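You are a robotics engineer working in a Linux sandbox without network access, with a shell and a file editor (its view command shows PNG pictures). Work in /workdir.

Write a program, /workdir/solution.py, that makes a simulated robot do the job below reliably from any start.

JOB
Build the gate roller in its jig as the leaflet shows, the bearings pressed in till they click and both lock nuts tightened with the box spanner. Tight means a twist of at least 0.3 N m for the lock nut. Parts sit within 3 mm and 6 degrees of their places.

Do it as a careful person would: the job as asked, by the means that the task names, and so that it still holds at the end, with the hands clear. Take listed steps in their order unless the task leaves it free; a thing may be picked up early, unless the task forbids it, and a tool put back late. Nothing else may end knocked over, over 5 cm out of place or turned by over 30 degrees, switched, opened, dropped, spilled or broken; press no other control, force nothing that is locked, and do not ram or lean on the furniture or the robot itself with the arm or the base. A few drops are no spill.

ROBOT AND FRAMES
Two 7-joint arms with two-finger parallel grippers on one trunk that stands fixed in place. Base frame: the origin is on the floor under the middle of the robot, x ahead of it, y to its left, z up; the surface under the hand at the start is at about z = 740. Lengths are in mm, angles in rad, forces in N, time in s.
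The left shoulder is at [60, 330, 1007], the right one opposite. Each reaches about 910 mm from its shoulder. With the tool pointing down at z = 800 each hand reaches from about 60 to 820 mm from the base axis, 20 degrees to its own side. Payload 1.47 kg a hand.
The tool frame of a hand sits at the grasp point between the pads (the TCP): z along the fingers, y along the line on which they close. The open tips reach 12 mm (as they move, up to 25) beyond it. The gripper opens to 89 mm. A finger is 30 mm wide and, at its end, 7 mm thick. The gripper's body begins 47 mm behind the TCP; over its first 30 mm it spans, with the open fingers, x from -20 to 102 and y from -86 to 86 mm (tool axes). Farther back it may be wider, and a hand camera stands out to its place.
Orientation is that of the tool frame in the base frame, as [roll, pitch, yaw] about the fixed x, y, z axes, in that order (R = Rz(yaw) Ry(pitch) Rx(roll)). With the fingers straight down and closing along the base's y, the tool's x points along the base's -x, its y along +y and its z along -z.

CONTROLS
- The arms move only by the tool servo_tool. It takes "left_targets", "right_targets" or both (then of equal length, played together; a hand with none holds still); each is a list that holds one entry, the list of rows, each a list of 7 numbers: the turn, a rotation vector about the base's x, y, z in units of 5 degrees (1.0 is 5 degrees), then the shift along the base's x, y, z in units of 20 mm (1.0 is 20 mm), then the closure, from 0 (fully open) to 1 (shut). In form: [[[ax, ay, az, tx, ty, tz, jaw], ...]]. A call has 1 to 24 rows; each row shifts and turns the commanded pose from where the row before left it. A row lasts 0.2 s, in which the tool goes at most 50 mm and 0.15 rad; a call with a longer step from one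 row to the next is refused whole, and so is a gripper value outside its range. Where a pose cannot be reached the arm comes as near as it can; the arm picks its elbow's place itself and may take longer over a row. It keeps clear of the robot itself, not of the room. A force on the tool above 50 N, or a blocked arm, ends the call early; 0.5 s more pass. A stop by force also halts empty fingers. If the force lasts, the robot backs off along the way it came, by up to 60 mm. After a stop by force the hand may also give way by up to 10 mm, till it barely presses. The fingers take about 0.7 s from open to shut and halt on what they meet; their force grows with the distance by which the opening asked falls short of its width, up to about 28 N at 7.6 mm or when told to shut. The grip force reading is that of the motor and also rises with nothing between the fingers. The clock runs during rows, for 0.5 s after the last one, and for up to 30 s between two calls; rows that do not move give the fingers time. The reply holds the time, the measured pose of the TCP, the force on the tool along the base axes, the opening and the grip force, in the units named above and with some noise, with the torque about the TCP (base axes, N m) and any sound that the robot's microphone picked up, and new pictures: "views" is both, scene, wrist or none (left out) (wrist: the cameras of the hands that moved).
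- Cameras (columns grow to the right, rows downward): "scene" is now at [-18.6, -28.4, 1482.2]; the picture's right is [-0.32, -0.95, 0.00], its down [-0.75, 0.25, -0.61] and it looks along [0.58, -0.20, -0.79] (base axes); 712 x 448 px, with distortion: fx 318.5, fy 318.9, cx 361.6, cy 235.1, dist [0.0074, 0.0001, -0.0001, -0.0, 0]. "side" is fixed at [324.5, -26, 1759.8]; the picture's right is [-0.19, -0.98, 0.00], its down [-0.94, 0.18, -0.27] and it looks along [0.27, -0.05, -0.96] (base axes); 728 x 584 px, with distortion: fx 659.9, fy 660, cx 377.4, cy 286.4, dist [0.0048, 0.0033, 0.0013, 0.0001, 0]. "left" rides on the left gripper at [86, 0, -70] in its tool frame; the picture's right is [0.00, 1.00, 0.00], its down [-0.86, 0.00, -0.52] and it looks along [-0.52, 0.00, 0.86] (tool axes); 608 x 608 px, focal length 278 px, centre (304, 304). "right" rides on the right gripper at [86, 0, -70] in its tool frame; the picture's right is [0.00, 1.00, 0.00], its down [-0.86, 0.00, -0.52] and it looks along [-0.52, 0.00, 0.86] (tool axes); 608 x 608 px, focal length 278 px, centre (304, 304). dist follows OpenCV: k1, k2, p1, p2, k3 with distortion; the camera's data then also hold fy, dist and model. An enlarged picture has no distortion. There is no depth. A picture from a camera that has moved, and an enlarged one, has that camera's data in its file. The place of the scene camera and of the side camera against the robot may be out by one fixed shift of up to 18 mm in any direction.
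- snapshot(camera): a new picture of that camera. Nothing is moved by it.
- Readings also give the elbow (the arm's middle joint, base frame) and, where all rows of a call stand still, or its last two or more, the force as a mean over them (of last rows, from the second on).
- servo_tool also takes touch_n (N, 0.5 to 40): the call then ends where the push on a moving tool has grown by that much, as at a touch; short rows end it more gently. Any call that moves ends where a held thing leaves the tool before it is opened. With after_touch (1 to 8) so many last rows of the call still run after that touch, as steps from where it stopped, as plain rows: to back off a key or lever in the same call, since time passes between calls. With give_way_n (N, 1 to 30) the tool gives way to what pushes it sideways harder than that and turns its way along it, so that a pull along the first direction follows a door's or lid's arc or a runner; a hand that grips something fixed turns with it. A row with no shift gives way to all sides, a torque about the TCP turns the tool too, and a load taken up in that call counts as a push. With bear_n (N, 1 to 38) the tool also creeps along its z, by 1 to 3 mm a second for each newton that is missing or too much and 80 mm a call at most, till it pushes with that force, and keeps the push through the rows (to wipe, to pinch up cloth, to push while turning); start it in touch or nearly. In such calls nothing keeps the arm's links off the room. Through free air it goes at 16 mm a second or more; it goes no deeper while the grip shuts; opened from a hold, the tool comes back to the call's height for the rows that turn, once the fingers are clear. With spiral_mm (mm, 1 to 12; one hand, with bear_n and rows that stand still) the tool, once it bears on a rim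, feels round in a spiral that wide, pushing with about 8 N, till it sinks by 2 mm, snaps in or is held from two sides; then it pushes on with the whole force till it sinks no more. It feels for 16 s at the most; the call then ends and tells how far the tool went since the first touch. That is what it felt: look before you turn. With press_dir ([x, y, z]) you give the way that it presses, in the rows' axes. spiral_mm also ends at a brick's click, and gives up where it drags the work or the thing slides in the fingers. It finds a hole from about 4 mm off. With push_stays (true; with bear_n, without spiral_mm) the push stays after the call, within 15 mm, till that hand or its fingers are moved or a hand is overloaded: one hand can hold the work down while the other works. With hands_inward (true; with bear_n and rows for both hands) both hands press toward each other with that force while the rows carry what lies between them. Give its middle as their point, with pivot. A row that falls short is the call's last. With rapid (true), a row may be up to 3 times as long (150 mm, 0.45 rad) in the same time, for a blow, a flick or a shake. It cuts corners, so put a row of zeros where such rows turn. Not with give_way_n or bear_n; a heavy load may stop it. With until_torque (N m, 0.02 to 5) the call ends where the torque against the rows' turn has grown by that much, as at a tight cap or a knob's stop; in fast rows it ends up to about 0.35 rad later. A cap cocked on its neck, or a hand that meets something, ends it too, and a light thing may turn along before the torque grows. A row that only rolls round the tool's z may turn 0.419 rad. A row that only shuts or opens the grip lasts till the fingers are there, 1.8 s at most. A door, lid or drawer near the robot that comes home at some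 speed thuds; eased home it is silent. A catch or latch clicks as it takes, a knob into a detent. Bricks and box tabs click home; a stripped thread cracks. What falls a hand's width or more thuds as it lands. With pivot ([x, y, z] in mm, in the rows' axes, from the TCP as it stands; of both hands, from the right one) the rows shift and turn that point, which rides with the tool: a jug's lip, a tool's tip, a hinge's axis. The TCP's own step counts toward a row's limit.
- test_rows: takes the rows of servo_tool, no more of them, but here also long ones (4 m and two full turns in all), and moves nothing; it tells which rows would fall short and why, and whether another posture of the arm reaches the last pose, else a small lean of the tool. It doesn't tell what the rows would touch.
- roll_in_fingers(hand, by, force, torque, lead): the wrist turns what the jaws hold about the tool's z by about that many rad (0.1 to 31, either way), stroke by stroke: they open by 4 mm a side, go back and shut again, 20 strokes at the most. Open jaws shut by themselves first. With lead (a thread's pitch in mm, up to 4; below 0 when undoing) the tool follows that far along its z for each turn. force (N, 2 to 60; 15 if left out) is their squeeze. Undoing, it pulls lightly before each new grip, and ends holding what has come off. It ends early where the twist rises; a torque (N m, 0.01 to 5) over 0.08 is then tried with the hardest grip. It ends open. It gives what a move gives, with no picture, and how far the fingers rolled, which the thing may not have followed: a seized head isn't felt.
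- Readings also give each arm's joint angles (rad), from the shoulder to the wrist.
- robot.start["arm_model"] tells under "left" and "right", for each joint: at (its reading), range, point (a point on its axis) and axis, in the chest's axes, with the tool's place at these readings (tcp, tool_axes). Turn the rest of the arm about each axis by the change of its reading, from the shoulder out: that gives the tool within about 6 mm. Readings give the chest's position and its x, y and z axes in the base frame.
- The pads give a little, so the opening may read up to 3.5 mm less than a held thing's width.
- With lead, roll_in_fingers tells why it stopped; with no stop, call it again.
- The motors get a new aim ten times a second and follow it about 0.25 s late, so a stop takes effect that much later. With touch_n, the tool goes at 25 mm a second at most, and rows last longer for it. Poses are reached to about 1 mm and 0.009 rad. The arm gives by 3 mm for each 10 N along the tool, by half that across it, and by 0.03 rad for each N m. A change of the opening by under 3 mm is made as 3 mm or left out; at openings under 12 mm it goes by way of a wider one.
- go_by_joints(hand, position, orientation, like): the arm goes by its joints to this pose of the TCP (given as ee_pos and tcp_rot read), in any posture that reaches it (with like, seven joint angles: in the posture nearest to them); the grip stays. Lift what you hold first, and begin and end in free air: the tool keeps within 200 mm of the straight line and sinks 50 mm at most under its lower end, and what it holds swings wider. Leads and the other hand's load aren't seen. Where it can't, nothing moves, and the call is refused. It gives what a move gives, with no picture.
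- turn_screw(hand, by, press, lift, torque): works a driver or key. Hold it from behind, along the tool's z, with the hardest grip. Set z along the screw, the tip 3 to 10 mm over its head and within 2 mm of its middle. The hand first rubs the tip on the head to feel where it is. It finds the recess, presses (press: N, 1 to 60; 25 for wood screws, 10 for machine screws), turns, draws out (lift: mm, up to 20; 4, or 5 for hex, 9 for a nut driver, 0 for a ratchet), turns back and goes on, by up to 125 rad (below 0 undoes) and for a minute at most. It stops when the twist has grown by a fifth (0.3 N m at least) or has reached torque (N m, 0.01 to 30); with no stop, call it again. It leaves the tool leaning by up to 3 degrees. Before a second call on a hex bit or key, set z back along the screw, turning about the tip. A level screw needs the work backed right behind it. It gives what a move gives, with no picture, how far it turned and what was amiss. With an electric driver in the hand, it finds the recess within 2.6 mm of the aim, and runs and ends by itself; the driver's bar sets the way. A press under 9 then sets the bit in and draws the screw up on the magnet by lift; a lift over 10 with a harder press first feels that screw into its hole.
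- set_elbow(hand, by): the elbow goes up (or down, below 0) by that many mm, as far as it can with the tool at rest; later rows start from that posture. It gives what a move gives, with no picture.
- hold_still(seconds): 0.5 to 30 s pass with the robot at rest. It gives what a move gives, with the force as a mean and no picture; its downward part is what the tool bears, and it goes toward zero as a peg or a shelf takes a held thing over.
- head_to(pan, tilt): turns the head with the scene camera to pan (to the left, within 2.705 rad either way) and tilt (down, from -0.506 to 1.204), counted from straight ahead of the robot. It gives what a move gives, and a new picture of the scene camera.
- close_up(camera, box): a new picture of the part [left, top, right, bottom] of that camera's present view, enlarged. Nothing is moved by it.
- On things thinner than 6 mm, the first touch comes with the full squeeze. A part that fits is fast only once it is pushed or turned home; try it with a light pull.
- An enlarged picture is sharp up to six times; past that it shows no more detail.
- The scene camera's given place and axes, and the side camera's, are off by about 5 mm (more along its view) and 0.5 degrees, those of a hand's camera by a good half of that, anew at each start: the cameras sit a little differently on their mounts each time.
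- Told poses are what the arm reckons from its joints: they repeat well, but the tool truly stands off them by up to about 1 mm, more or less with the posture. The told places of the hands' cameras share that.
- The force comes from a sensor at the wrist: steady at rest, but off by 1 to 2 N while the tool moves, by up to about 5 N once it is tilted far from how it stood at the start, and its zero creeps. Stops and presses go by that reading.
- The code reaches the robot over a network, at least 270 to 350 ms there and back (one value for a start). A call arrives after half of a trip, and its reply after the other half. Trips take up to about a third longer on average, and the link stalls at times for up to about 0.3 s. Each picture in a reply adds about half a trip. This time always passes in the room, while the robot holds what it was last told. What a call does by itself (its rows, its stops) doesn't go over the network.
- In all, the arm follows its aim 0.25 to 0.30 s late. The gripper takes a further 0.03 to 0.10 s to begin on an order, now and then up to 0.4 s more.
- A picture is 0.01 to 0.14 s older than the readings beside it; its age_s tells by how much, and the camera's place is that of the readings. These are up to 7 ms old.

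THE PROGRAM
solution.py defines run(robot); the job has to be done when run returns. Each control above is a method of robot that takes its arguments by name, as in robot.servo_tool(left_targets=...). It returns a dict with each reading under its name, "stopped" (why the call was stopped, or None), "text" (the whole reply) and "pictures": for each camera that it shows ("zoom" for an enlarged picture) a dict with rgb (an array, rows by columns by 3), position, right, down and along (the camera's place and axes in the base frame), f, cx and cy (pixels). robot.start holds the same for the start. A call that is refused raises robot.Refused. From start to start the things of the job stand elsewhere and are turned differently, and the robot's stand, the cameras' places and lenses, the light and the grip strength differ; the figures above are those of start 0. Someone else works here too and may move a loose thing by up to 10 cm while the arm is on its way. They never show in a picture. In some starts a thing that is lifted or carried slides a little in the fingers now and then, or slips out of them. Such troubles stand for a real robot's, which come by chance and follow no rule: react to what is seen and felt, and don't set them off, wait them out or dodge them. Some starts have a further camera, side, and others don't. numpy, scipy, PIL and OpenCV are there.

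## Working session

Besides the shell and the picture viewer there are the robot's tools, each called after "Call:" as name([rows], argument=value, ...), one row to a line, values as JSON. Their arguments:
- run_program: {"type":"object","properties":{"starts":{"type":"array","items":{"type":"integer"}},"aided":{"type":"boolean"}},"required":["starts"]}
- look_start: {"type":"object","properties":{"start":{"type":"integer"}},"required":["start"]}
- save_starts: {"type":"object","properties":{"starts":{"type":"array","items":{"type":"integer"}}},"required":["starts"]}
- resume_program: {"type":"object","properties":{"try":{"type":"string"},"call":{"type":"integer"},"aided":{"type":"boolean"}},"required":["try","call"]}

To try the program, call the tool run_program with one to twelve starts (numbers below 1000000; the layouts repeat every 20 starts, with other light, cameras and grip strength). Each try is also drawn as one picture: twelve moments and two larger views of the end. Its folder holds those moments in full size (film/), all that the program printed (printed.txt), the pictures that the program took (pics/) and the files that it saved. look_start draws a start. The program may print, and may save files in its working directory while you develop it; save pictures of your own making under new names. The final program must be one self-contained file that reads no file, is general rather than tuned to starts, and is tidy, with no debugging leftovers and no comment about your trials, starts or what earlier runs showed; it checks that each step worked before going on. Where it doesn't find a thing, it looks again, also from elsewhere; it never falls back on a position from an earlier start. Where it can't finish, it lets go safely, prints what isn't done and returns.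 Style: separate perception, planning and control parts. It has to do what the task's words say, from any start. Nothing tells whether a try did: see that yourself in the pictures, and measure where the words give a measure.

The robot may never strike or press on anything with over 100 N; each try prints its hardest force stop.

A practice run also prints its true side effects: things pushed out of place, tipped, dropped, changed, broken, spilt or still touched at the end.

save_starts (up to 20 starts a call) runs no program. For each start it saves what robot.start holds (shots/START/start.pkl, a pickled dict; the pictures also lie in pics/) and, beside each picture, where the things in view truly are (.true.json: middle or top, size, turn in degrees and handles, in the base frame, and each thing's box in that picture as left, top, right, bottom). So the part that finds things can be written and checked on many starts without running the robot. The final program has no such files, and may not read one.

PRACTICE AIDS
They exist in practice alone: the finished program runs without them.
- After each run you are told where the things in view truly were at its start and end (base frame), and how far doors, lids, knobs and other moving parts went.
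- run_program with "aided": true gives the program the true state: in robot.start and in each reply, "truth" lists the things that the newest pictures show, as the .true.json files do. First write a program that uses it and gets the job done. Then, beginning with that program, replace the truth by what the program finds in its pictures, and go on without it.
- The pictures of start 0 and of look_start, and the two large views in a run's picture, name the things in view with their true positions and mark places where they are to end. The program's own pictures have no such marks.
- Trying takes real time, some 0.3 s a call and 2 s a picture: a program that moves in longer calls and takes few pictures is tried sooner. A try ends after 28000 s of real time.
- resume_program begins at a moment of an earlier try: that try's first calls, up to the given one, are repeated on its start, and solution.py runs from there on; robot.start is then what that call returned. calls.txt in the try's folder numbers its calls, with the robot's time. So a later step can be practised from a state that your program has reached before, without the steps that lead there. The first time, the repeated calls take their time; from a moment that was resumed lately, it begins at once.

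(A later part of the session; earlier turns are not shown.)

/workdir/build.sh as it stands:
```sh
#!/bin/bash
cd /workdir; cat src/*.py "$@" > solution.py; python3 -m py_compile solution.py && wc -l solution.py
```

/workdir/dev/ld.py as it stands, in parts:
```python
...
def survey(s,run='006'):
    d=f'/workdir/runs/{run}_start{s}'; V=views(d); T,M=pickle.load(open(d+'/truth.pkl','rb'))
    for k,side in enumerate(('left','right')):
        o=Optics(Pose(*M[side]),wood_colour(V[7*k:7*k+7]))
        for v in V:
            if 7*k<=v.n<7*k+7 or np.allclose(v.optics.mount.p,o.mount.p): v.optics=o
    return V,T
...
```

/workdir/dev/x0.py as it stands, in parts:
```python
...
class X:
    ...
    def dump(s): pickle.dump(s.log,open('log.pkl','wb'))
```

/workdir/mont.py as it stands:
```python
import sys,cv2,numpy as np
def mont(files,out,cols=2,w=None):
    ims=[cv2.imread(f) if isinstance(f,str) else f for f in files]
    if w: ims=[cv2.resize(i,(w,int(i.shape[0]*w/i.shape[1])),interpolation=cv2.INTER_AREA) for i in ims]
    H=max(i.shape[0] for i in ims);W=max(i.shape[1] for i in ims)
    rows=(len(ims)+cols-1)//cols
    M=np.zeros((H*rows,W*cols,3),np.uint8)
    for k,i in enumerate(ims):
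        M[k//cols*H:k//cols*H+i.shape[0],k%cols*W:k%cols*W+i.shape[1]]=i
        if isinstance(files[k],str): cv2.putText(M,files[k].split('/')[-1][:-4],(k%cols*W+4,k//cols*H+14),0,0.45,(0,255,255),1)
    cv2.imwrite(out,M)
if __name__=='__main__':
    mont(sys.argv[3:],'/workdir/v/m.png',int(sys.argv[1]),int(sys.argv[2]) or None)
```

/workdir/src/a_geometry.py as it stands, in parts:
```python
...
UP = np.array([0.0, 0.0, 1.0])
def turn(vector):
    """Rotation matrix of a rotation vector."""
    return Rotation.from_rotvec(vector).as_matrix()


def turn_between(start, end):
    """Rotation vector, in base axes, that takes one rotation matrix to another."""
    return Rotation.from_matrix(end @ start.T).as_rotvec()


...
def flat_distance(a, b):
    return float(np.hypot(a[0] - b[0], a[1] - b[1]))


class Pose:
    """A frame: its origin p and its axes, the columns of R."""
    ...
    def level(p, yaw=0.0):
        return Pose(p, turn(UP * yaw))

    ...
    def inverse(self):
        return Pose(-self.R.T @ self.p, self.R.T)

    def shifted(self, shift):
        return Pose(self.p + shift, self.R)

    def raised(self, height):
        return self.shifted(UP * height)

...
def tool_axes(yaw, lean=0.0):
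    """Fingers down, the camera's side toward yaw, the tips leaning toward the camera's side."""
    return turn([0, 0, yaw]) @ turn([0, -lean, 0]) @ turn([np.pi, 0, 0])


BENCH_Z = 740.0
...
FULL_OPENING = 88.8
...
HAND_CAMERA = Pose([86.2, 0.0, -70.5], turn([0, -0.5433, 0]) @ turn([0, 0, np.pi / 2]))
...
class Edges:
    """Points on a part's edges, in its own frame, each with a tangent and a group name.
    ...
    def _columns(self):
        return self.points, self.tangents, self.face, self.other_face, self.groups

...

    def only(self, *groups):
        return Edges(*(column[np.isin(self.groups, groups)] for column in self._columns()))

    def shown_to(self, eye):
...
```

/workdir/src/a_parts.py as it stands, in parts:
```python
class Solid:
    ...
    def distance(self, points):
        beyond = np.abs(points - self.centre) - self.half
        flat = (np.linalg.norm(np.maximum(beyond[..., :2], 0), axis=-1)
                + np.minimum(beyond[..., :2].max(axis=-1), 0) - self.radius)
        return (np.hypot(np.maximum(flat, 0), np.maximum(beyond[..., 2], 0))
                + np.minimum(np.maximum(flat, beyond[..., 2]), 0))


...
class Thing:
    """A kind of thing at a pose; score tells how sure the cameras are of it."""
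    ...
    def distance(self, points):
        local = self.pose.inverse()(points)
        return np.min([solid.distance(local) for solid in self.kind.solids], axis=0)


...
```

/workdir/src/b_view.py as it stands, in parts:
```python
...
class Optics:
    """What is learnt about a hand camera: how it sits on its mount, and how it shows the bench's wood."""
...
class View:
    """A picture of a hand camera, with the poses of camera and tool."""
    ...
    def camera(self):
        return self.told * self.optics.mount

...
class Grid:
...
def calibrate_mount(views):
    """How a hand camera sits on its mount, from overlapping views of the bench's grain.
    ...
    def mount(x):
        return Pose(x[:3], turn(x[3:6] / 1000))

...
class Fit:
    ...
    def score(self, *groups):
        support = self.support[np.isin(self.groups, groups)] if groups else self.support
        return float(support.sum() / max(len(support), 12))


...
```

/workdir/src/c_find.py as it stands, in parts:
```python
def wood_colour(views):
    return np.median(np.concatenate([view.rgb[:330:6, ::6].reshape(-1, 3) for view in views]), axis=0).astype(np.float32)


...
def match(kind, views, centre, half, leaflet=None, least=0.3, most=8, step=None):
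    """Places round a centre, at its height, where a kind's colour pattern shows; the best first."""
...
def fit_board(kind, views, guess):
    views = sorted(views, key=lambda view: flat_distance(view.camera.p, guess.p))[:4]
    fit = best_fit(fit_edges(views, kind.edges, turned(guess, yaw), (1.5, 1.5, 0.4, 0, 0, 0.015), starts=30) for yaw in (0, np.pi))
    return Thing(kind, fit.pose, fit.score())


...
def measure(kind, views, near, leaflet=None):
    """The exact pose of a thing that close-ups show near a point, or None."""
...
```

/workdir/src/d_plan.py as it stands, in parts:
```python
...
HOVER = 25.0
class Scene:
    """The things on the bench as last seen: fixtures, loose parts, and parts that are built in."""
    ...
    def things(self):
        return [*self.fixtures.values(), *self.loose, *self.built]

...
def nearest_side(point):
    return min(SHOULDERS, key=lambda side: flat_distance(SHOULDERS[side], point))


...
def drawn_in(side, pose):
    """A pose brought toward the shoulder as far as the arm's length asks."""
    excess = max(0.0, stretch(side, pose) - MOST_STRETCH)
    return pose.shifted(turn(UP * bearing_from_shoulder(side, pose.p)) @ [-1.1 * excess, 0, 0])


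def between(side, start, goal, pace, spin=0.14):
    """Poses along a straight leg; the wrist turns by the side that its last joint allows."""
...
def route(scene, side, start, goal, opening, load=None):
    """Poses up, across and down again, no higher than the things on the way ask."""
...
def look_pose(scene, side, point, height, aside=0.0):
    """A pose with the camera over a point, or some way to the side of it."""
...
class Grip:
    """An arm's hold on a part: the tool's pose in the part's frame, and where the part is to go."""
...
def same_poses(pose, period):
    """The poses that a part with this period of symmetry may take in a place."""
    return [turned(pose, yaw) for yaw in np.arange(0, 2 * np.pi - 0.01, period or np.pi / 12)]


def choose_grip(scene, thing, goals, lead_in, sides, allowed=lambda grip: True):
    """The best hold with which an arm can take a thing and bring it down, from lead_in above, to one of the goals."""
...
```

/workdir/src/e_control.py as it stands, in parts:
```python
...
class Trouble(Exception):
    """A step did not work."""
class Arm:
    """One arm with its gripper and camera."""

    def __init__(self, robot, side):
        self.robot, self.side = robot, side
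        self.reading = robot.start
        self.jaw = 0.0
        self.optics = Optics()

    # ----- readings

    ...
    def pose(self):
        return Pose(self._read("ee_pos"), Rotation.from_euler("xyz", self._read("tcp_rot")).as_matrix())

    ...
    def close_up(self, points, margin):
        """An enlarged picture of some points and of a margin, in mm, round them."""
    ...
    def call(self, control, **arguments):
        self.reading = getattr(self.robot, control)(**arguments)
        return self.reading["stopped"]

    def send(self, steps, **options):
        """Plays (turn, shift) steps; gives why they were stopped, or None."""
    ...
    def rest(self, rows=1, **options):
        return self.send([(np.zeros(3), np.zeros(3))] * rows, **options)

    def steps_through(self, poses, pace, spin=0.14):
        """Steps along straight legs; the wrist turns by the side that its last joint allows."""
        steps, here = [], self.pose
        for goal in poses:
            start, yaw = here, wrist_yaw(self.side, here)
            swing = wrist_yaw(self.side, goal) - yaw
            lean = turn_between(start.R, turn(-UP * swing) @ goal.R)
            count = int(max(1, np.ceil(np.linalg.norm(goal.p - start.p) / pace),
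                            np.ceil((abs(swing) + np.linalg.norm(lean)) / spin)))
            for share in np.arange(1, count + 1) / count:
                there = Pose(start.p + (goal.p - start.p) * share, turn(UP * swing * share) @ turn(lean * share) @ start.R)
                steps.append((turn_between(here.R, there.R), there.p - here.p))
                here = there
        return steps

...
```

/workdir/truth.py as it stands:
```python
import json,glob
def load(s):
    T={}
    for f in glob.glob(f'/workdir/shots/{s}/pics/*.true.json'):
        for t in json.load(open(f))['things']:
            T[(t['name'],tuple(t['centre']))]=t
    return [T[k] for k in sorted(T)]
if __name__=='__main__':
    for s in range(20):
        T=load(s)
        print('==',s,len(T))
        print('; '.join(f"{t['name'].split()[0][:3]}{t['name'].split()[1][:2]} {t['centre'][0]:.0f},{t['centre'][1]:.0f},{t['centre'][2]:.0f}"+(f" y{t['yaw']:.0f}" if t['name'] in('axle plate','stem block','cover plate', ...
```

```bash
cd /workdir/dev && cat > t4.py <<'E'
from ld import *
import ld,time
for s in (100,101,102,104,107,110,113,117):
    V,T=survey(s); V=V[:14]; print('==',s); t0=time.time()
    sp=[t for t in T if t['name']=='box spanner']
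    sp=np.array(sp[0]['centre'][:2]) if sp else np.array([600,340])
    L=match(LEAFLET,V,[640,0,741],(330,640),most=1)[0]
    for k,off in ((JIG,(30,-390)),(RACK,(115,-150)),(NUT_STAND,(170,-615))):
        print('  ',k.name,end=': ')
        for g in match(k,V,[640,0,752],(330,640),L,most=4):
            f=fit_board(k,V,g.pose); e=f.pose.p[:2]-sp-off
            print(f'{g.score:.2f}/{f.score:.2f}',*([e,round(np.degrees(f.pose.yaw),1)] if abs(e).max()<15 else []),end=' | ')
        print()
    print(round(time.time()-t0,1))
E
python3 t4.py
```

```text
== 100
   jig: 0.66/0.37 [-0.26  0.18] -89.4 | 0.38/0.09 | 0.37/0.10 | 0.36/0.20 | 
   plate rack: 0.60/0.51 [-0.96 -0.  ] 90.1 | 0.37/0.14 | 0.35/0.10 | 0.35/0.17 | 
   nut stand: 0.61/0.66 [ 1.27 -0.38] 90.1 | 0.41/0.17 | 0.36/0.20 | 0.32/0.23 | 
7.1
== 101
   jig: 0.65/0.60 [-0.48 -0.24] -90.0 | 0.44/0.21 | 0.43/0.16 | 0.41/0.22 | 
   plate rack: 0.70/0.50 [-0.33 -0.53] 90.0 | 0.43/0.17 | 0.39/0.12 | 0.39/0.13 | 
   nut stand: 0.69/0.63 [-0.2  -1.22] 89.9 | 0.41/0.20 | 0.41/0.18 | 0.35/0.29 | 
7.1
== 102
   jig: 0.60/0.49 [ 0.24 -0.67] -89.9 | 0.43/0.08 | 0.40/0.12 | 0.39/0.18 | 
   plate rack: 0.53/0.28 [ 0.7  -0.44] -90.0 | 0.51/0.14 | 0.38/0.16 | 0.38/0.10 | 
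   nut stand: 0.61/0.48 [-1.03  1.15] -89.9 | 0.47/0.12 | 0.40/0.16 | 0.36/0.16 | 
7.2
== 104
   jig: 0.65/0.49 [ 0.14 -0.85] -90.0 | 0.41/0.10 | 0.38/0.21 | 0.36/0.16 | 
   plate rack: 0.50/0.48 [0.29 0.46] -90.0 | 0.37/0.16 | 0.35/0.13 | 0.34/0.07 | 
   nut stand: 0.65/0.70 [-0.12 -1.44] 89.9 | 0.45/0.28 | 0.37/0.25 | 0.36/0.22 | 
7.5
== 107
   jig: 0.64/0.45 [-1.07  0.1 ] -90.1 | 0.38/0.22 | 0.37/0.21 | 0.36/0.26 | 
   plate rack: 0.59/0.44 [-0.83  0.08] 90.0 | 0.41/0.07 | 0.39/0.18 | 0.36/0.13 | 
   nut stand: 0.60/0.68 [-1.37 -1.28] -90.0 | 0.33/0.30 | 0.32/0.26 | 0.31/0.22 | 
7.2
== 110
   jig: 0.67/0.59 [-0.25  0.16] -90.0 | 0.43/0.18 | 0.41/0.21 | 0.41/0.08 | 
   plate rack: 0.73/0.51 [-0.07  0.21] 89.9 | 0.42/0.13 | 0.41/0.14 | 0.40/0.14 | 
   nut stand: 0.66/0.58 [-0.85  0.19] 89.9 | 0.54/0.18 | 0.44/0.30 | 0.37/0.14 | 
7.4
== 113
   jig: 0.64/0.49 [-0.58  1.3 ] -90.0 | 0.36/0.09 | 0.36/0.17 | 0.36/0.22 | 
   plate rack: 0.54/0.40 [-0.14  0.77] -90.1 | 0.39/0.12 | 0.37/0.07 | 0.34/0.06 | 
   nut stand: 0.63/0.67 [-0.1   1.49] -90.0 | 0.37/0.22 | 0.36/0.22 | 0.33/0.15 | 
7.2
== 117
   jig: 0.66/0.54 [-0.47  0.14] -90.0 | 0.42/0.16 | 0.40/0.13 | 0.38/0.21 | 
   plate rack: 0.68/0.47 [-0.28  0.13] -90.0 | 0.39/0.10 | 0.37/0.13 | 0.37/0.14 | 
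   nut stand: 0.68/0.58 [-0.43  0.71] -90.1 | 0.41/0.11 | 0.38/0.19 | 0.36/0.25 | 
7.8
```

```bash
cd /workdir && cat >> src/c_find.py <<'E'


BENCH_MIDDLE, BENCH_HALF = (640.0, 0.0), (330.0, 640.0)
# Kind, the height at which its top is looked for, and the least score; the most distinct kinds come first.
LOOSE_PARTS = ((PLATE, 760, 0.7), (BEARING, 749, 0.42), (WHEEL, 758, 0.58), (BLOCK, 767, 0.6), (NUT, 764, 0.4), (SPACER, 749, 0.4))


def find_fixtures(views):
    """The leaflet, the boards and the spanner, from views of the whole bench."""
    def anywhere(kind, z, leaflet, least, most):
        return match(kind, views, [*BENCH_MIDDLE, z], BENCH_HALF, leaflet, least, most)

    found = {LEAFLET: thing for thing in anywhere(LEAFLET, BENCH_Z + LEAFLET.height, None, 0.4, 1)}
    found.update({SPANNER: thing for thing in anywhere(SPANNER, BENCH_Z + 12 + SPANNER.height, found.get(LEAFLET), 0.5, 1)})
    for kind in (JIG, RACK, NUT_STAND):
        least = 0.7
        for guess in anywhere(kind, BENCH_Z + kind.height, found.get(LEAFLET), 0.3, 4):
            thing = fit_board(kind, views, guess.pose)
            if guess.score + thing.score > least:
                found[kind], least = thing, guess.score + thing.score
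    return found


def find_parts(views, known, leaflet, middle=BENCH_MIDDLE, half=BENCH_HALF):
    """Roughly where loose parts lie that are not among the known things. Both plates are listed as axle plates."""
    def is_part_of(guess, thing):
        if thing.kind in (JIG, RACK, NUT_STAND) or (thing.kind in (PLATE, COVER) and guess.kind is not PLATE):
            return False
        return thing.distance([*guess.pose.p[:2], thing.pose.p[2] - 2]) < (22 if guess.kind is PLATE is thing.kind else 3)

    found = []
    for kind, z, least in LOOSE_PARTS:
        for guess in match(kind, views, [*middle, z], half, leaflet, least):
            if not any(is_part_of(guess, thing) for thing in known + found):
                found.append(guess)
    return found


def fit_again(thing, views, doubt):
    """A thing's pose from new views, close to where it was."""
    fit = fit_edges(views, thing.kind.edges, thing.pose, doubt, "red" if thing.kind is SPANNER else None)
    return Thing(thing.kind, fit.pose, fit.score())


def fit_studs(views, plate, places, group, doubt=1.0):
    """The axle plate's pose as the tips of some of its studs tell it."""
    edges = PLATE.edges.only(group)
    edges = edges.where(np.min(np.linalg.norm(edges.points[:, None, :2] - places, axis=2), axis=1) < 6)
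    return fit_edges(views, edges, plate, (doubt, doubt, 0, 0, 0, 0.008 * (len(places) > 1)))
E
python3 - <<'E'
p='/workdir/src/a_geometry.py'; s=open(p).read()
s=s.replace('''    def only(self, *groups):
        return Edges(*(column[np.isin(self.groups, groups)] for column in self._columns()))
''','''    def where(self, chosen):
        return Edges(*(column[chosen] for column in self._columns()))

    def only(self, *groups):
        return self.where(np.isin(self.groups, groups))
''')
open(p,'w').write(s)
p='/workdir/src/e_control.py'; s=open(p).read()
s=s.replace('''        self.optics = Optics()
''','''        self.optics = Optics()
        self.load = None
''').replace('"""One arm with its gripper and camera."""','"""One arm with its gripper and camera; load is the thing that it holds, posed in the tool frame."""')
old=s[s.index("    def steps_through"):]
new='''    def steps(self, legs):
        """Steps from where the tool is along straight legs, each a pose and the longest step toward it."""
        poses = [self.pose]
        for goal, pace in legs:
            poses += between(self.side, poses[-1], goal, pace)
        return [(turn_between(here.R, there.R), there.p - here.p) for here, there in zip(poses, poses[1:])]

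    def move(self, *poses, pace=40.0):
        """Goes through poses in free air and checks that the last is reached."""
        for _ in range(3):
            stopped = self.send(self.steps((pose, pace) for pose in poses))
            if stopped:
                raise Trouble(f"the {self.side} arm was stopped: {stopped}")
            poses = poses[-1:]
            if self.is_at(poses[0], 3.0, 0.03):
                return
        raise Trouble(f"the {self.side} arm does not reach {np.round(poses[0].p)}")

    def feel(self, *legs, touch):
        """Goes along legs till the tool touches something; tells whether it did."""
        return self.send(self.steps(legs), touch_n=touch) is not None

    def is_at(self, pose, distance, angle):
        here = self.pose
        return np.linalg.norm(here.p - pose.p) <= distance and np.linalg.norm(turn_between(here.R, pose.R)) <= angle

    def settle(self, pose, within=0.35):
        """Works off the last error. Tiny steps do not move the arm, so each goes by way of a hop."""
        for _ in range(4):
            if self.is_at(pose, 1.5, 0.007) and flat_distance(self.pose.p, pose.p) <= within:
                return
            self.move(pose.raised(3), pose, pose, pace=6.0)

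    def open_to(self, opening):
        self.jaw = float(np.clip(1 - opening / FULL_OPENING, 0, 1))
        return self.rest()
'''
open(p,'w').write(s.replace(old,new))
E
cat > src/f_job.py <<'E'


# =============================================================================
# The job
# =============================================================================

SIGNS = {"left": 1, "right": -1}
PARKED = {side: Pose([430, sign * 420, 1000], tool_axes(0)) for side, sign in SIGNS.items()}
ELBOW_UP = [0, -0.3, 0, 2.2, 0, 1.2, 0]
# The left hand's survey of the bench as x, y, z, yaw and lean; the right hand's is its mirror image.
SURVEY = ((470, 420, 950, 0, 0), (690, 400, 950, 0, 0.45), (690, 110, 950, 0, 0.45), (600, 230, 930, 0, 0),
          (500, 120, 930, -2.3, 0), (500, 120, 930, -0.2, 0), (500, 120, 930, 1.8, 0))


class Seat:
    """Where a part belongs, in the axle plate's frame, and the studs over which it goes."""

    def __init__(self, kind, place, top, studs, group="axles"):
        self.kind, self.pose, self.studs, self.group = kind, Pose([*place, top]), np.array(studs), group
        self.depth = (AXLE_HEIGHT if group == "axles" else PIN_HEIGHT) - top + kind.height


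def on_each_axle(kind, top):
    return [Seat(kind, axle, top, [axle]) for axle in AXLES]


SEATS = [*on_each_axle(SPACER, 9), *on_each_axle(WHEEL, 18), *on_each_axle(BEARING, 18), *on_each_axle(SPACER, 27),
         Seat(BLOCK, PINS.mean(axis=0), 27, PINS, "pins"), Seat(COVER, (0, 0), 32, AXLES), *on_each_axle(NUT, 41.7)]


class Fitter:
    def __init__(self, robot):
        self.robot, self.scene = robot, Scene()
        self.arms = {side: Arm(robot, side) for side in SIGNS}
        self.plate = None

    # ----- getting about

    def travel(self, arm, goal):
        arm.move(*route(self.scene, arm.side, arm.pose, goal, arm.opening, arm.load), goal)

    def use(self, side):
        """An arm, with the other one parked out of its way."""
        for arm in self.arms.values():
            if arm.side != side and not arm.is_at(PARKED[arm.side], 30, 0.3):
                self.travel(arm, PARKED[arm.side])
        return self.arms.get(side)

    # ----- looking

    def sweep(self, side):
        arm, views = self.use(side), []
        for x, y, z, yaw, lean in SURVEY:
            self.travel(arm, Pose([x, y * SIGNS[side], z], tool_axes(yaw * SIGNS[side], lean)))
            views.append(arm.view())
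        return views

    def get_ready(self):
        for side in ("right", "left"):
            self.arms[side].call("go_by_joints", hand=side, position=PARKED[side].p.tolist(), orientation=[np.pi, 0, 0], like=ELBOW_UP)
        views = []
        for side, arm in self.arms.items():
            own = self.sweep(side)
            arm.optics.wood = wood_colour(own)
            arm.optics.mount, mismatch = calibrate_mount(own)
            say(side, HAND_CAMERA.R @ arm.optics.mount.p, mismatch)
            views += own
        self.scene.fixtures = find_fixtures(views)
        self.scene.loose = find_parts(views, self.scene.things(), self.scene.fixtures.get(LEAFLET))
        for t in self.scene.things(): say(t)

    def look_at(self, arm, point, height, radius, sides=(0,)):
        views = []
        for aside in sides:
            pose = look_pose(self.scene, arm.side, point, height, aside)
            if pose is not None:
                self.travel(arm, pose)
                views.append(arm.close_up(point, radius))
        return views

    def inspect(self, kind, near):
        arm = self.use(nearest_side(near))
        is_plate = kind in (PLATE, COVER)
        views = self.look_at(arm, near, 200 if is_plate else 165, min(kind.radius, 75) + 14, (-50, 50) if is_plate or kind is NUT else (0,))
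        kinds = (PLATE, COVER) if is_plate else (kind,)
        found = [measure(each, views, near, self.scene.fixtures.get(LEAFLET)) for each in kinds]
        return max(filter(None, found), key=lambda thing: thing.score, default=None)

    def locate(self, kind):
        loose = self.scene.loose
        for guess in sorted((thing for thing in loose if thing.kind.marks is kind.marks), key=lambda thing: -thing.score):
            thing = self.inspect(kind, guess.pose.p)
            say('inspect', guess, thing)
            loose.remove(guess)
            if thing is not None:
                loose.append(thing)
                if thing.kind is kind:
                    return thing
        raise Trouble(f"no {kind.name} is to be found")

    # ----- handling

    def pick(self, thing, grip):
        arm = self.use(grip.side)
        arm.open_to(grip.opening)
        taking = thing.pose * grip.tool
        over = thing.pose * grip.tool.raised(30)
        self.travel(arm, over)
        seen = fit_again(thing, [arm.close_up(thing.pose.p, min(thing.kind.radius, 75) + 10)], (1.2, 1.2, 0, 0, 0, 0))
        say('hover', seen, seen.pose.p - thing.pose.p)
        arm.settle(over)
        near = thing.pose * grip.tool.raised(10)
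        touched = arm.feel((near, 4.0), (taking, 1.5), (taking, 1.5), touch=5)
        say('down', touched, arm.pose.p - taking.p)
        arm.open_to(0)
        say('shut', arm.opening, arm.force, arm.pose.p - taking.p)
        arm.load = Thing(thing.kind, arm.pose.inverse() * thing.pose)
        if thing in self.scene.loose:
            self.scene.loose.remove(thing)
        arm.move(arm.pose.raised(HOVER), pace=10.0)
        return arm

    def see_load(self, arm):
        held = Thing(arm.load.kind, arm.pose * arm.load.pose)
        view = arm.close_up(held.pose.p, min(held.kind.radius, 75) + 10)
        seen = fit_again(held, [view], (1.0, 1.0, 0.6, 0.03, 0.03, 0.02 * (held.kind.period > 0)))
        new = view.tool.inverse() * seen.pose
        say('in hand', seen.score, new.p, new.p - arm.load.pose.p, turn_between(arm.load.pose.R, new.R), arm.opening)
        arm.load.pose = new
E
cat > dev/log.py <<'E'


import pickle, time
np.set_printoptions(precision=2,suppress=True,linewidth=200)
LOG=[]; TAG=['']; NC=[0]; VERB=[False]
_vinit=View.__init__
def _vi(self,picture,mount,opening):
    _vinit(self,picture,mount,opening)
    d={k:v for k,v in picture.items() if k!='rgb'}
    d['jpg']=cv2.imencode('.jpg',self.rgb[...,::-1],[cv2.IMWRITE_JPEG_QUALITY,97,cv2.IMWRITE_JPEG_SAMPLING_FACTOR,cv2.IMWRITE_JPEG_SAMPLING_FACTOR_444])[1]
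    d['mount']=(mount.mount.p,mount.mount.R); d['wood']=mount.wood; d['oid']=id(mount); d['tag']=TAG[0]; d['opening']=opening; self.n=len(LOG); LOG.append(1); NC[0]+=1
    with open('views.pkl','ab') as f: pickle.dump(d,f)
View.__init__=_vi
Thing.__repr__=lambda t:f"<{t.kind.name} {t.pose.p} y{np.degrees(t.pose.yaw):.1f} t{np.degrees(t.pose.tilt):.1f} s{t.score:.2f}>"
Pose.__repr__=lambda t:f"<{t.p} y{np.degrees(t.yaw):.1f} t{np.degrees(t.tilt):.1f}>"
Grip.__repr__=lambda g:f"<grip {g.side} w{g.handle.width} {g.tool} c{g.cost:.2f} goal {g.goal}>"
def say(*a): print(f'[c{NC[0]} v{len(LOG)-1}]',*[round(x,2) if isinstance(x,float) else x for x in a],flush=True)
_call=Arm.call
def _c(self,control,**k):
    r=_call(self,control,**k); NC[0]+=1
    known=('time','stopped','text','pictures','truth')
    extra={a:b for a,b in self.reading.items() if a not in known and not a.startswith(('left_','right_','chest','head'))}
    if r or extra or VERB[0]: say('  >',control,{a:b for a,b in k.items() if 'targets' not in a},r,extra,self.pose,self.force,self.torque,self.opening)
    return r
Arm.call=_c
_fe=fit_edges
def fit_edges(views,edges,pose,doubt,cue=None,starts=80):
    f=_fe(views,edges,pose,doubt,cue,starts); return f
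def _logged(name):
    fn=globals()[name]
    def plain(x):
        if isinstance(x,View): return ('V',x.n)
        if isinstance(x,Thing): return ('T',x.kind.name,x.pose.p,x.pose.R,x.score)
        if isinstance(x,Fit): return ('T',PLATE.name,x.pose.p,x.pose.R,x.score())
        if isinstance(x,Pose): return ('P',x.p,x.R)
        if isinstance(x,Kind): return ('K',x.name)
        if isinstance(x,list): return [plain(y) for y in x]
        return x
    def w(*a,**k):
        r=fn(*a,**k)
        with open('fits.pkl','ab') as f: pickle.dump((name,plain(list(a)),{x:plain(y) for x,y in k.items()},plain(r)),f)
        return r
    globals()[name]=w
for _n in ('measure','fit_again','fit_studs'): _logged(_n)
KINDS={k.name:k for k in (SPACER,BEARING,WHEEL,NUT,BLOCK,COVER,PLATE,SPANNER,JIG,RACK,NUT_STAND,LEAFLET)}
def save_state(F,name):
    T=lambda t:t and (t.kind.name,t.pose.p,t.pose.R,t.score)
    pickle.dump(dict(f=[T(t) for t in F.scene.fixtures.values()],l=[T(t) for t in F.scene.loose],b=[T(t) for t in F.scene.built],nc=NC[0],
        a={s:(a.optics.mount.p,a.optics.mount.R,a.optics.wood,a.jaw,T(a.load)) for s,a in F.arms.items()}),open(f'state_{name}.pkl','wb'))
    say('STATE',name)
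def load_state(F,path):
    d=pickle.load(open(path,'rb')); T=lambda t:t and Thing(KINDS[t[0]],Pose(t[1],t[2]),t[3])
    F.scene.fixtures={KINDS[t[0]]:T(t) for t in d['f']}; F.scene.loose=[T(t) for t in d['l']]; F.scene.built=[T(t) for t in d['b']]; NC[0]=d['nc']
    for s,(p,R,w,j,l) in d['a'].items(): a=F.arms[s]; a.optics.mount=Pose(p,R); a.optics.wood=w; a.jaw=j; a.load=T(l)
    F.plate=F.scene.built[0] if F.scene.built else None
E
cat > dev/e3.py <<'E'
def place_plate(F):
    jig=F.scene.fixtures[JIG]
    arm=F.use(nearest_side(jig.pose.p)); vs=F.look_at(arm,jig.pose.p,215,120,(-50,50))
    jig=F.scene.fixtures[JIG]=fit_board(JIG,vs,jig.pose); say('jig',jig)
    t=F.locate(PLATE); goal=jig.pose*Pose([0,0,JIG_FLOOR+5])
    sides=sorted(SIGNS,key=lambda s:s!=nearest_side(t.pose.p))
    g=choose_grip(F.scene,t,[goal],25,sides); say(g)
    arm=F.pick(t,g); F.see_load(arm)
    at=goal*arm.load.pose.inverse()
    F.travel(arm,at.raised(50).shifted(-45*turn(UP*at.yaw)[:,0]))
    F.see_load(arm)
    j=fit_again(jig,[arm.close_up(jig.pose.p,115)],(1.2,1.2,0,0,0,.005)); say('jig again',j,j.pose.p-jig.pose.p)
    goal=j.pose*Pose([0,0,JIG_FLOOR+5]); at=goal*arm.load.pose.inverse()
    arm.move(at.raised(50),at.raised(14),at.raised(14)); arm.settle(at.raised(14))
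    r=arm.feel((at.raised(-3),1.0),touch=7); say('set',r,arm.pose.p-at.p,arm.force)
    arm.open_to(g.opening); arm.load=None
    F.plate=Thing(PLATE,goal); F.scene.built.append(F.plate)
    arm.move(arm.pose.raised(50))
    m=F.inspect(PLATE,goal.p); say('plate',m,m and m.pose.p-goal.p)
    if m: F.plate.pose=Pose.level([*m.pose.p[:2],goal.p[2]],m.pose.yaw)
def put(F,seat,short=0):
    goal=F.plate.pose*seat.pose.raised(short)
    t=F.locate(seat.kind)
    sides=sorted(SIGNS,key=lambda s:s!=nearest_side(t.pose.p)); t0=time.process_time()
    g=choose_grip(F.scene,t,same_poses(goal,{BLOCK:2*np.pi,COVER:2*np.pi}.get(seat.kind,0)),seat.depth+15,sides); say(g,time.process_time()-t0)
    arm=F.pick(t,g); F.see_load(arm)
    at=g.goal*arm.load.pose.inverse(); d=seat.depth-short
    back=np.clip((at*HAND_CAMERA).p@turn(UP*at.yaw)[:,0]-g.goal.p@turn(UP*at.yaw)[:,0]-15,seat.kind.radius+20,200)
    F.travel(arm,drawn_in(arm.side,at.raised(d+12+22*(seat.kind is BLOCK)).shifted(-back*turn(UP*at.yaw)[:,0])))
    F.see_load(arm)
    tips=F.plate.pose(np.column_stack([seat.studs,[AXLE_HEIGHT if seat.group=='axles' else PIN_HEIGHT]*len(seat.studs)]))
    f=fit_studs([arm.close_up(tips,14)],F.plate.pose,seat.studs,seat.group); say('stud',f.score(),f.pose.p-F.plate.pose.p)
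    at=f.pose*F.plate.pose.inverse()*g.goal*arm.load.pose.inverse()
    arm.move(at.raised(arm.pose.p[2]-at.p[2]),at.raised(d+4),at.raised(d+4)); arm.settle(at.raised(d+4))
    r=arm.feel((at.raised(d-5),1.0),(at.raised(3),3.0),(at.raised(-3),1.0),touch=6); say('set',r,arm.pose.p-at.p,arm.force)
    arm.open_to(g.handle.width+6); arm.load=None
    F.scene.built.append(Thing(seat.kind,F.plate.pose*seat.pose))
    arm.move(at.raised(d+15))
    return arm,at
def run(robot):
    F=Fitter(robot); F.get_ready(); place_plate(F)
    for seat in SEATS[:4]: put(F,seat)
    F.arms['left'].rest(); save_state(F,'wheels')
    arm,at=put(F,SEATS[4],8)
    arm.rest(); save_state(F,'bearing')
    F.look_at(arm,F.plate.pose(SEATS[4].pose.p),150,40,(0,60))
E
./build.sh dev/log.py dev/e3.py
```

```text
1312 solution.py
```

Call:
run_program(starts=[8,9])

```text
start 8: the program ran to its end; ended at 364 s after 175 calls; force stops 0; side effects: none; picture: runs/007_start8/film.png
truly, at the start (base frame, mm): axle plate middle [500.0, 243.0, 766.0], turned -2.0 degrees; stem block middle [522.0, 73.0, 754.0], turned 20.0 degrees; cover plate middle [761.0, 240.0, 766.0], turned -90.0 degrees; grooved wheel middle [779.0, 97.0, 749.0], turned -67.0 degrees; brass spacer middle [532.0, -199.0, 744.0], turned 129.0 degrees; brass spacer middle [660.0, -271.0, 744.0], turned 28.0 degrees; grooved wheel middle [691.0, -179.0, 749.0], turned 13.0 degrees; brass spacer middle [430.0, -233.0, 744.0], turned 74.0 degrees; brass spacer middle [738.0, -340.0, 744.0], turned 24.0 degrees; ball bearing middle [450.0, -81.0, 744.0], turned 74.0 degrees; lock nut middle [770.0, -200.0, 764.0], turned -90.0 degrees; ball bearing middle [773.0, -86.0, 744.0], turned 61.0 degrees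; lock nut middle [770.0, -250.0, 764.0], turned -90.0 degrees; box spanner middle [600.0, 390.0, 808.0], turned 0.0 degrees
truly, at the end (base frame, mm): axle plate middle [631.0, 0.0, 787.0], turned -90.0 degrees; stem block middle [522.0, 73.0, 754.0], turned 20.0 degrees; cover plate middle [761.0, 240.0, 766.0], turned -90.0 degrees; grooved wheel middle [645.0, 45.0, 780.0], turned -94.0 degrees; brass spacer middle [645.0, -45.0, 775.0], turned 136.0 degrees; brass spacer middle [660.0, -271.0, 744.0], turned 28.0 degrees; grooved wheel middle [646.0, -44.0, 780.0], turned 43.0 degrees; brass spacer middle [645.0, 45.0, 775.0], turned 97.0 degrees; brass spacer middle [738.0, -340.0, 744.0], turned 24.0 degrees; ball bearing middle [450.0, -81.0, 744.0], turned 74.0 degrees; lock nut middle [770.0, -200.0, 764.0], turned -90.0 degrees; ball bearing middle [644.0, 45.0, 785.0], turned 79.0 degrees; lock nut middle [770.0, -250.0, 764.0], turned -90.0 degrees; box spanner middle [600.0, 390.0, 808.0], turned 0.0 degrees; roller leaflet middle [951.0, -73.0, 873.0], turned -94.0 degrees
] [-0.05 -0.06 -0.02] 28.8
[c160 v47] shut 28.8 [-0.2  0.2  0. ] [-0.41 -0.6  -0.08]
[c161 v47]   > servo_tool {} None {"right joints allow a turn about the tool's z of": [3.142, -3.316]} <[773.4 -86.2 792.9] y15.0 t11.4> [-0.4  0.3 -0.7] [-0.06 -0.08 -0.02] 28.8
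[c162 v48] in hand 0.91 [-4.44 -0.15 19.1 ] [-1.03  0.25 -0.24] [-0. -0. -0.] 28.8
[c163 v48]   > servo_tool {} None {"right joints allow a turn about the tool's z of": [3.491, -3.665]} <[598.1  17.8 856.4] y29.7 t11.6> [-0.3  0.3 -0.5] [-0.05 -0.07 -0.01] 28.8
[c164 v49] in hand 0.88 [-4.45 -0.16 19.11] [-0.01 -0.01  0.01] [-0. -0.  0.] 28.8
[c165 v50] stud 0.96 [ 0.46  0.43 -0.  ]
[c166 v50]   > servo_tool {} None {"right joints allow a turn about the tool's z of": [3.316, -3.491]} <[645.4  45.6 846.8] y30.1 t11.7> [-0.5  0.4 -0.2] [-0.06 -0.1  -0.02] 28.8
[c167 v50]   > servo_tool {} None {"right joints allow a turn about the tool's z of": [3.316, -3.491]} <[646.3  45.3 847.3] y29.6 t11.7> [-0.7  0.1 -0.3] [-0.03 -0.12 -0.01] 28.8
[c168 v50]   > servo_tool {'touch_n': 6} stopped in row 11 (right hand): the force on the tool changed by as much as was asked; the commanded pose now lies on the row's line, as far along as the tool got {"right joints allow a turn about the tool's z of": [3.316, -3.491], 'stopped in row 11 (right hand)': "the force on the tool changed by as much as was asked; the commanded pose now lies on the row's line, as far along as the tool got"} <[645.9  45.3 842.2] y30.2 t11.5> [-1.4  0.  -0.1] [-0.02 -0.15 -0.01] 28.8
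[c168 v50] set True [-0.31 -0.08 25.72] [-1.4  0.  -0.1]
[c169 v50]   > servo_tool {} None {"right joints allow a turn about the tool's z of": [3.316, -3.491]} <[647.2  45.5 842.2] y30.2 t11.5> [-0.5  0.5 -0.2] [-0.08 -0.11 -0.02] 36.0
[c170 v50]   > servo_tool {} None {"right joints allow a turn about the tool's z of": [3.316, -3.491]} <[646.1  45.1 859.2] y30.1 t11.8> [-0.5  0.2  0. ] [-0.05 -0.11 -0.02] 36.0
[c171 v50]   > servo_tool {} None {"right joints allow a turn about the tool's z of": [3.316, -3.491]} <[645.9  45.  858.7] y30.1 t11.7> [-0.5  0.3 -0.3] [-0.05 -0.11 -0.02] 36.0
[c171 v50] STATE bearing
[c172 v50]   > servo_tool {} None {"right joints allow a turn about the tool's z of": [3.316, -3.316]} <[580.9   3.4 868.3] y32.3 t0.1> [-0.1  0.2 -0.2] [-0.04 -0.01  0.01] 36.0
[c174 v51]   > servo_tool {} None {"right joints allow a turn about the tool's z of": [3.316, -3.491]} <[548.7  54.8 868.2] y32.7 t0.3> [-0.5  0.2 -0.4] [-0.04 -0.07  0.  ] 36.0

start 9: the program ran to its end; ended at 379 s after 185 calls; force stops 0; side effects: none; picture: runs/007_start9/film.png
truly, at the start (base frame, mm): axle plate middle [703.0, 27.0, 766.0], turned 109.0 degrees; stem block middle [438.0, 180.0, 754.0], turned 114.0 degrees; cover plate middle [685.0, 242.0, 766.0], turned -93.0 degrees; grooved wheel middle [749.0, 57.0, 749.0], turned 175.0 degrees; brass spacer middle [562.0, 140.0, 744.0], turned -171.0 degrees; brass spacer middle [741.0, -135.0, 744.0], turned -113.0 degrees; grooved wheel middle [598.0, -297.0, 749.0], turned -146.0 degrees; brass spacer middle [439.0, -13.0, 744.0], turned -170.0 degrees; brass spacer middle [466.0, 42.0, 744.0], turned 141.0 degrees; ball bearing middle [695.0, -325.0, 744.0], turned 162.0 degrees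; lock nut middle [720.0, -200.0, 764.0], turned -90.0 degrees; ball bearing middle [401.0, -243.0, 744.0], turned -156.0 degrees; lock nut middle [720.0, -250.0, 764.0], turned -90.0 degrees; box spanner middle [550.0, 390.0, 808.0], turned 0.0 degrees
truly, at the end (base frame, mm): axle plate middle [580.0, 0.0, 787.0], turned -90.0 degrees; stem block middle [438.0, 180.0, 754.0], turned 114.0 degrees; cover plate middle [685.0, 242.0, 766.0], turned -93.0 degrees; grooved wheel middle [594.0, 45.0, 780.0], turned 145.0 degrees; brass spacer middle [562.0, 140.0, 744.0], turned -171.0 degrees; brass spacer middle [593.0, 46.0, 775.0], turned -98.0 degrees; grooved wheel middle [594.0, -44.0, 780.0], turned -26.0 degrees; brass spacer middle [439.0, -13.0, 744.0], turned -170.0 degrees; brass spacer middle [594.0, -44.0, 775.0], turned 140.0 degrees; ball bearing middle [695.0, -325.0, 744.0], turned 162.0 degrees; lock nut middle [720.0, -200.0, 764.0], turned -90.0 degrees; ball bearing middle [594.0, 45.0, 785.0], turned -138.0 degrees; lock nut middle [720.0, -250.0, 764.0], turned -90.0 degrees; box spanner middle [550.0, 390.0, 808.0], turned 0.0 degrees; roller leaflet middle [932.0, -37.0, 873.0], turned -88.0 degrees
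9.6
[c171 v49] in hand 0.89 [ 0.39 -0.03 16.9 ] [ 0.    0.   -0.02] [0. 0. 0.] 29.6
[c172 v50] stud 0.94 [ 0.22 -0.07 -0.  ]
[c173 v50]   > servo_tool {} None {"right joints allow a turn about the tool's z of": [3.316, -3.491]} <[592.6  46.2 844.2] y30.5 t1.2> [-0.4 -0.1 -0.2] [ 0.02 -0.06  0.01] 29.6
[c174 v50]   > servo_tool {} None {"right joints allow a turn about the tool's z of": [3.316, -3.491]} <[592.5  45.  844.4] y30.5 t1.2> [-0.6 -0.1 -0.2] [ 0.01 -0.08  0.  ] 29.6
[c175 v50]   > servo_tool {} None {"right joints allow a turn about the tool's z of": [3.316, -3.491]} <[591.3  46.8 845.3] y30.2 t0.9> [-0.5  0.   0. ] [ 0.   -0.07  0.01] 29.6
[c176 v50]   > servo_tool {} None {"right joints allow a turn about the tool's z of": [3.316, -3.491]} <[592.3  45.4 844.9] y30.2 t0.9> [-0.5 -0.1  0. ] [ 0.   -0.07  0.  ] 29.6
[c177 v50]   > servo_tool {} None {"right joints allow a turn about the tool's z of": [3.316, -3.491]} <[592.1  46.2 844. ] y30.2 t0.9> [-0.7  0.1 -0.3] [-0.01 -0.1   0.  ] 29.6
[c178 v50]   > servo_tool {'touch_n': 6} stopped in row 22 (right hand): the force on the tool changed by as much as was asked; the commanded pose now lies on the row's line, as far along as the tool got {"right joints allow a turn about the tool's z of": [3.316, -3.491], 'stopped in row 22 (right hand)': "the force on the tool changed by as much as was asked; the commanded pose now lies on the row's line, as far along as the tool got"} <[592.5  45.9 814.3] y30.7 t0.9> [-1.   0.1  1.1] [-0.05 -0.11  0.01] 29.6
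[c178 v50] set True [0.41 0.05 0.55] [-1.   0.1  1.1]
[c179 v50]   > servo_tool {} None {"right joints allow a turn about the tool's z of": [3.316, -3.491]} <[592.5  45.9 814.2] y30.7 t0.9> [-0.6  0.2  0.8] [-0.03 -0.09  0.01] 35.7
[c180 v50]   > servo_tool {} None {"right joints allow a turn about the tool's z of": [3.316, -3.491]} <[592.   45.8 855.8] y30.1 t0.9> [-0.9 -0.4  0. ] [ 0.05 -0.14  0.01] 35.7
[c181 v50]   > servo_tool {} None {"right joints allow a turn about the tool's z of": [3.316, -3.491]} <[591.8  46.2 855.9] y30.2 t0.9> [-0.5  0.1  0.4] [-0.02 -0.07  0.01] 35.7
[c181 v50] STATE bearing
[c182 v50]   > servo_tool {} None {"right joints allow a turn about the tool's z of": [3.665, -3.665]} <[529.8   2.  868. ] y35.0 t0.4> [-0.4 -0.1  0.3] [ 0.   -0.06  0.01] 35.7
[c184 v51]   > servo_tool {} None {"right joints allow a turn about the tool's z of": [3.142, -3.665]} <[496.3  50.8 868.7] y35.4 t0.2> [-0.4 -0.3  0.3] [ 0.03 -0.06  0.01] 35.7
```

```bash
cd /workdir && grep -v '  > ' runs/007_start8/printed.txt | cut -c1-190 | sed -n '1,200p'; python3 - <<'E'
p='/workdir/dev/log.py'; s=open(p).read()
s=s.replace("not a.startswith(('left_','right_','chest','head'))","not a.startswith(('left_','right_','chest','head','left joints','right joints','stopped'))")
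s=s.replace(",flush=True)",",flush=True,file=LF)").replace("def say","LF=open('log.txt','a')\ndef say").replace("r,extra,self.pose","r and r.split('; the commanded')[0],extra or '',self.pose")
open(p,'w').write(s)
E
```

```text
[c16 v6] left [-2.16 -1.78  8.88] 0.32
[c31 v13] right [ 5.16 -0.08 -2.34] 0.29
[c31 v13] <leaflet [856. -60. 741.] y-95.3 t0.0 s0.75>
[c31 v13] <box spanner [598.76 390.02 856.  ] y0.0 t0.0 s1.00>
[c31 v13] <jig [630.51   0.04 752.05] y-89.9 t0.0 s0.46>
[c31 v13] <plate rack [714.55 239.6  751.89] y-90.0 t0.0 s0.45>
[c31 v13] <nut stand [ 770.84 -224.53  751.58] y-90.0 t0.0 s0.68>
[c31 v13] <axle plate [763. 240. 760.] y89.1 t0.0 s0.98>
[c31 v13] <axle plate [502. 246. 760.] y176.4 t0.0 s0.86>
[c31 v13] <ball bearing [773.6 -85.6 749. ] y0.0 t0.0 s0.92>
[c31 v13] <ball bearing [450.4 -80.8 749. ] y0.0 t0.0 s0.89>
[c31 v13] <grooved wheel [778.88  95.2  758.  ] y0.0 t0.0 s0.96>
[c31 v13] <grooved wheel [ 690.4  -178.08  758.  ] y0.0 t0.0 s0.93>
[c31 v13] <stem block [514.   88.2 767. ] y18.0 t0.0 s0.84>
[c31 v13] <lock nut [ 772.  -200.8  764. ] y0.0 t0.0 s0.79>
[c31 v13] <lock nut [ 771.2 -250.4  764. ] y0.0 t0.0 s0.63>
[c31 v13] <brass spacer [ 432. -232.  749.] y0.0 t0.0 s0.90>
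[c31 v13] <brass spacer [ 532.8 -198.4  749. ] y0.0 t0.0 s0.90>
[c31 v13] <brass spacer [ 739.2 -338.4  749. ] y0.0 t0.0 s0.89>
[c31 v13] <brass spacer [ 660.8 -270.4  749. ] y0.0 t0.0 s0.88>
[c36 v15] jig <jig [629.64  -0.35 751.87] y-90.1 t0.0 s0.58>
[c40 v17] inspect <axle plate [763. 240. 760.] y89.1 t0.0 s0.98> <cover plate [760.99 239.44 768.06] y-90.1 t1.1 s0.60>
[c44 v19] inspect <axle plate [502. 246. 760.] y176.4 t0.0 s0.86> <axle plate [500.33 245.65 749.69] y-2.4 t9.4 s0.72>
[c44 v19] <grip left w8 <[-0.   -3.   30.67] y90.0 t0.0> c1.25 goal <[629.64  -0.35 770.87] y-90.1 t0.0>>
[c47 v20] hover <axle plate [500.21 245.82 749.72] y-2.4 t9.4 s0.77> [-0.11  0.17  0.03]
[c51 v20] down False [-0.12 -0.21  0.43]
[c52 v20] shut 8.0 [-1.3  0.4  1.1] [-0.22 -0.11  0.43]
[c54 v21] in hand 0.76 [ 2.94 -0.04 31.24] [-0.22 -0.33  0.14] [-0.  0.  0.] 8.0
[c56 v22] in hand 0.76 [ 2.84 -0.05 31.24] [-0.1  -0.01  0.  ] [ 0. -0.  0.] 8.0
[c57 v23] jig again <jig [629.58  -0.39 751.87] y-90.0 t0.0 s0.67> [-0.06 -0.03  0.  ]
[c61 v23] set False [ 0.32 -0.29 -0.01] [-0.5  0.5  0.4]
[c69 v25] plate <axle plate [631.08  -0.01 770.65] y-90.1 t0.0 s0.72> [ 1.5   0.37 -0.22]
[c71 v26] inspect <brass spacer [ 432. -232.  749.] y0.0 t0.0 s0.90> <brass spacer [ 430.69 -232.9   748.92] y0.0 t0.0 s0.94>
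[c71 v26] <grip right w22 <[-0.   0.  17.2] y15.0 t0.0> c0.00 goal <[645.17  44.96 779.87] y14.9 t0.0>> 0.13
[c74 v27] hover <brass spacer [ 430.68 -232.99  748.92] y0.0 t0.0 s0.87> [-0.02 -0.1   0.  ]
[c75 v27] down False [-0.29 -0.6   0.28]
[c76 v27] shut 21.1 [-0.2  0.3  0.6] [-0.29 -0.6   0.38]
[c78 v28] in hand 0.91 [-0.27 -0.16 17.34] [-0.71  0.32 -0.24] [-0.01  0.    0.  ] 21.1
[c80 v29] in hand 0.88 [-0.29 -0.16 17.37] [-0.02  0.    0.03] [ 0. -0.  0.] 21.1
[c81 v30] stud 0.92 [-0.08  0.19 -0.  ]
[c84 v30] set True [-0.1   0.13  0.77] [0.2 0.6 0.4]
[c88 v31] inspect <brass spacer [ 532.8 -198.4  749. ] y0.0 t0.0 s0.90> <brass spacer [ 532.37 -198.79  749.14] y0.0 t0.0 s0.94>
[c88 v31] <grip right w22 <[-0.   0.  17.2] y15.0 t0.0> c0.00 goal <[644.98 -45.04 779.87] y14.9 t0.0>> 0.13
[c91 v32] hover <brass spacer [ 532.56 -198.67  749.14] y0.0 t0.0 s0.82> [ 0.19  0.12 -0.  ]
[c92 v32] down False [-0.27 -0.51  0.66]
[c93 v32] shut 20.4 [-0.3  0.1  0.2] [-0.07 -0.51  0.86]
[c95 v33] in hand 0.89 [-0.79 -0.14 18.2 ] [-0.95  0.4   0.14] [-0.01  0.    0.  ] 20.4
[c97 v34] in hand 0.86 [-0.9  -0.14 18.31] [-0.11 -0.01  0.11] [ 0. -0.  0.] 20.4
[c98 v35] stud 0.89 [ 0.49  0.38 -0.  ]
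[c102 v35] set True [-0.38  0.28 42.42] [-0.5  0.   0.4]
[c107 v36] inspect <grooved wheel [778.88  95.2  758.  ] y0.0 t0.0 s0.96> <grooved wheel [778.8   96.35 757.95] y0.0 t0.6 s0.88>
[c107 v36] <grip left w56 <[-0.38  0.1   8.06] y-15.0 t11.5> c1.81 goal <[645.17  44.96 788.87] y-30.1 t0.0>> 0.45
[c110 v37] hover <grooved wheel [778.71  96.72 757.95] y0.0 t0.6 s0.79> [-0.08  0.37  0.  ]
[c111 v37] down False [ 0.18 -0.46 -0.31]
[c112 v37] shut 55.2 [ 0.2  0.2 -0.1] [-0.12  0.14 -0.51]
[c114 v38] in hand 0.86 [-1.36 -0.1   7.45] [-0.4  -0.15 -0.06] [-0.01  0.   -0.  ] 55.2
[c116 v39] in hand 0.84 [-1.37 -0.1   7.46] [-0.01 -0.    0.01] [0. 0. 0.] 55.2
[c117 v40] stud 0.93 [-0.72 -0.61  0.  ]
[c123 v40] set False [0.03 0.27 0.15] [-0.6  1.   3.1]
[c129 v41] inspect <grooved wheel [ 690.4  -178.08  758.  ] y0.0 t0.0 s0.93> <grooved wheel [ 691.43 -178.56  757.91] y0.0 t0.6 s0.86>
[c129 v41] <grip right w56 <[-0.  0.  5.] y15.0 t0.0> c0.00 goal <[644.98 -45.04 788.87] y29.9 t0.0>> 0.14
[c132 v42] hover <grooved wheel [ 691.33 -178.65  757.91] y0.0 t0.6 s0.73> [-0.1 -0.1 -0. ]
[c137 v42] down False [ 0.24 -0.01  0.29]
[c138 v42] shut 55.6 [-0.9 -0.2  0.3] [ 0.14 -0.11  0.49]
[c140 v43] in hand 0.83 [-1.23 -0.14  5.54] [-1.12  0.03  0.05] [-0.01  0.    0.  ] 55.6
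[c142 v44] in hand 0.83 [-1.2  -0.15  5.5 ] [ 0.03 -0.01 -0.04] [-0.  0.  0.] 55.6
[c143 v45] stud 0.9 [ 0.56  0.44 -0.  ]
[c150 v45] set True [0.18 0.14 0.14] [-0.3  0.2 -1.1]
[c153 v45] STATE wheels
[c155 v46] inspect <ball bearing [773.6 -85.6 749. ] y0.0 t0.0 s0.92> <ball bearing [773.58 -85.5  748.87] y-0.0 t0.0 s0.93>
[c155 v46] <grip right w30 <[ 0.03  0.01 19.7 ] y15.0 t11.5> c2.50 goal <[645.17  44.96 796.87] y14.9 t0.0>> 0.92
[c158 v47] hover <ball bearing [773.94 -85.43 748.87] y0.0 t0.0 s0.90> [ 0.37  0.07 -0.  ]
[c159 v47] down False [-0.41 -0.5  -0.18]
[c160 v47] shut 28.8 [-0.2  0.2  0. ] [-0.41 -0.6  -0.08]
[c162 v48] in hand 0.91 [-4.44 -0.15 19.1 ] [-1.03  0.25 -0.24] [-0. -0. -0.] 28.8
[c164 v49] in hand 0.88 [-4.45 -0.16 19.11] [-0.01 -0.01  0.01] [-0. -0.  0.] 28.8
[c165 v50] stud 0.96 [ 0.46  0.43 -0.  ]
[c168 v50] set True [-0.31 -0.08 25.72] [-1.4  0.  -0.1]
[c171 v50] STATE bearing
```

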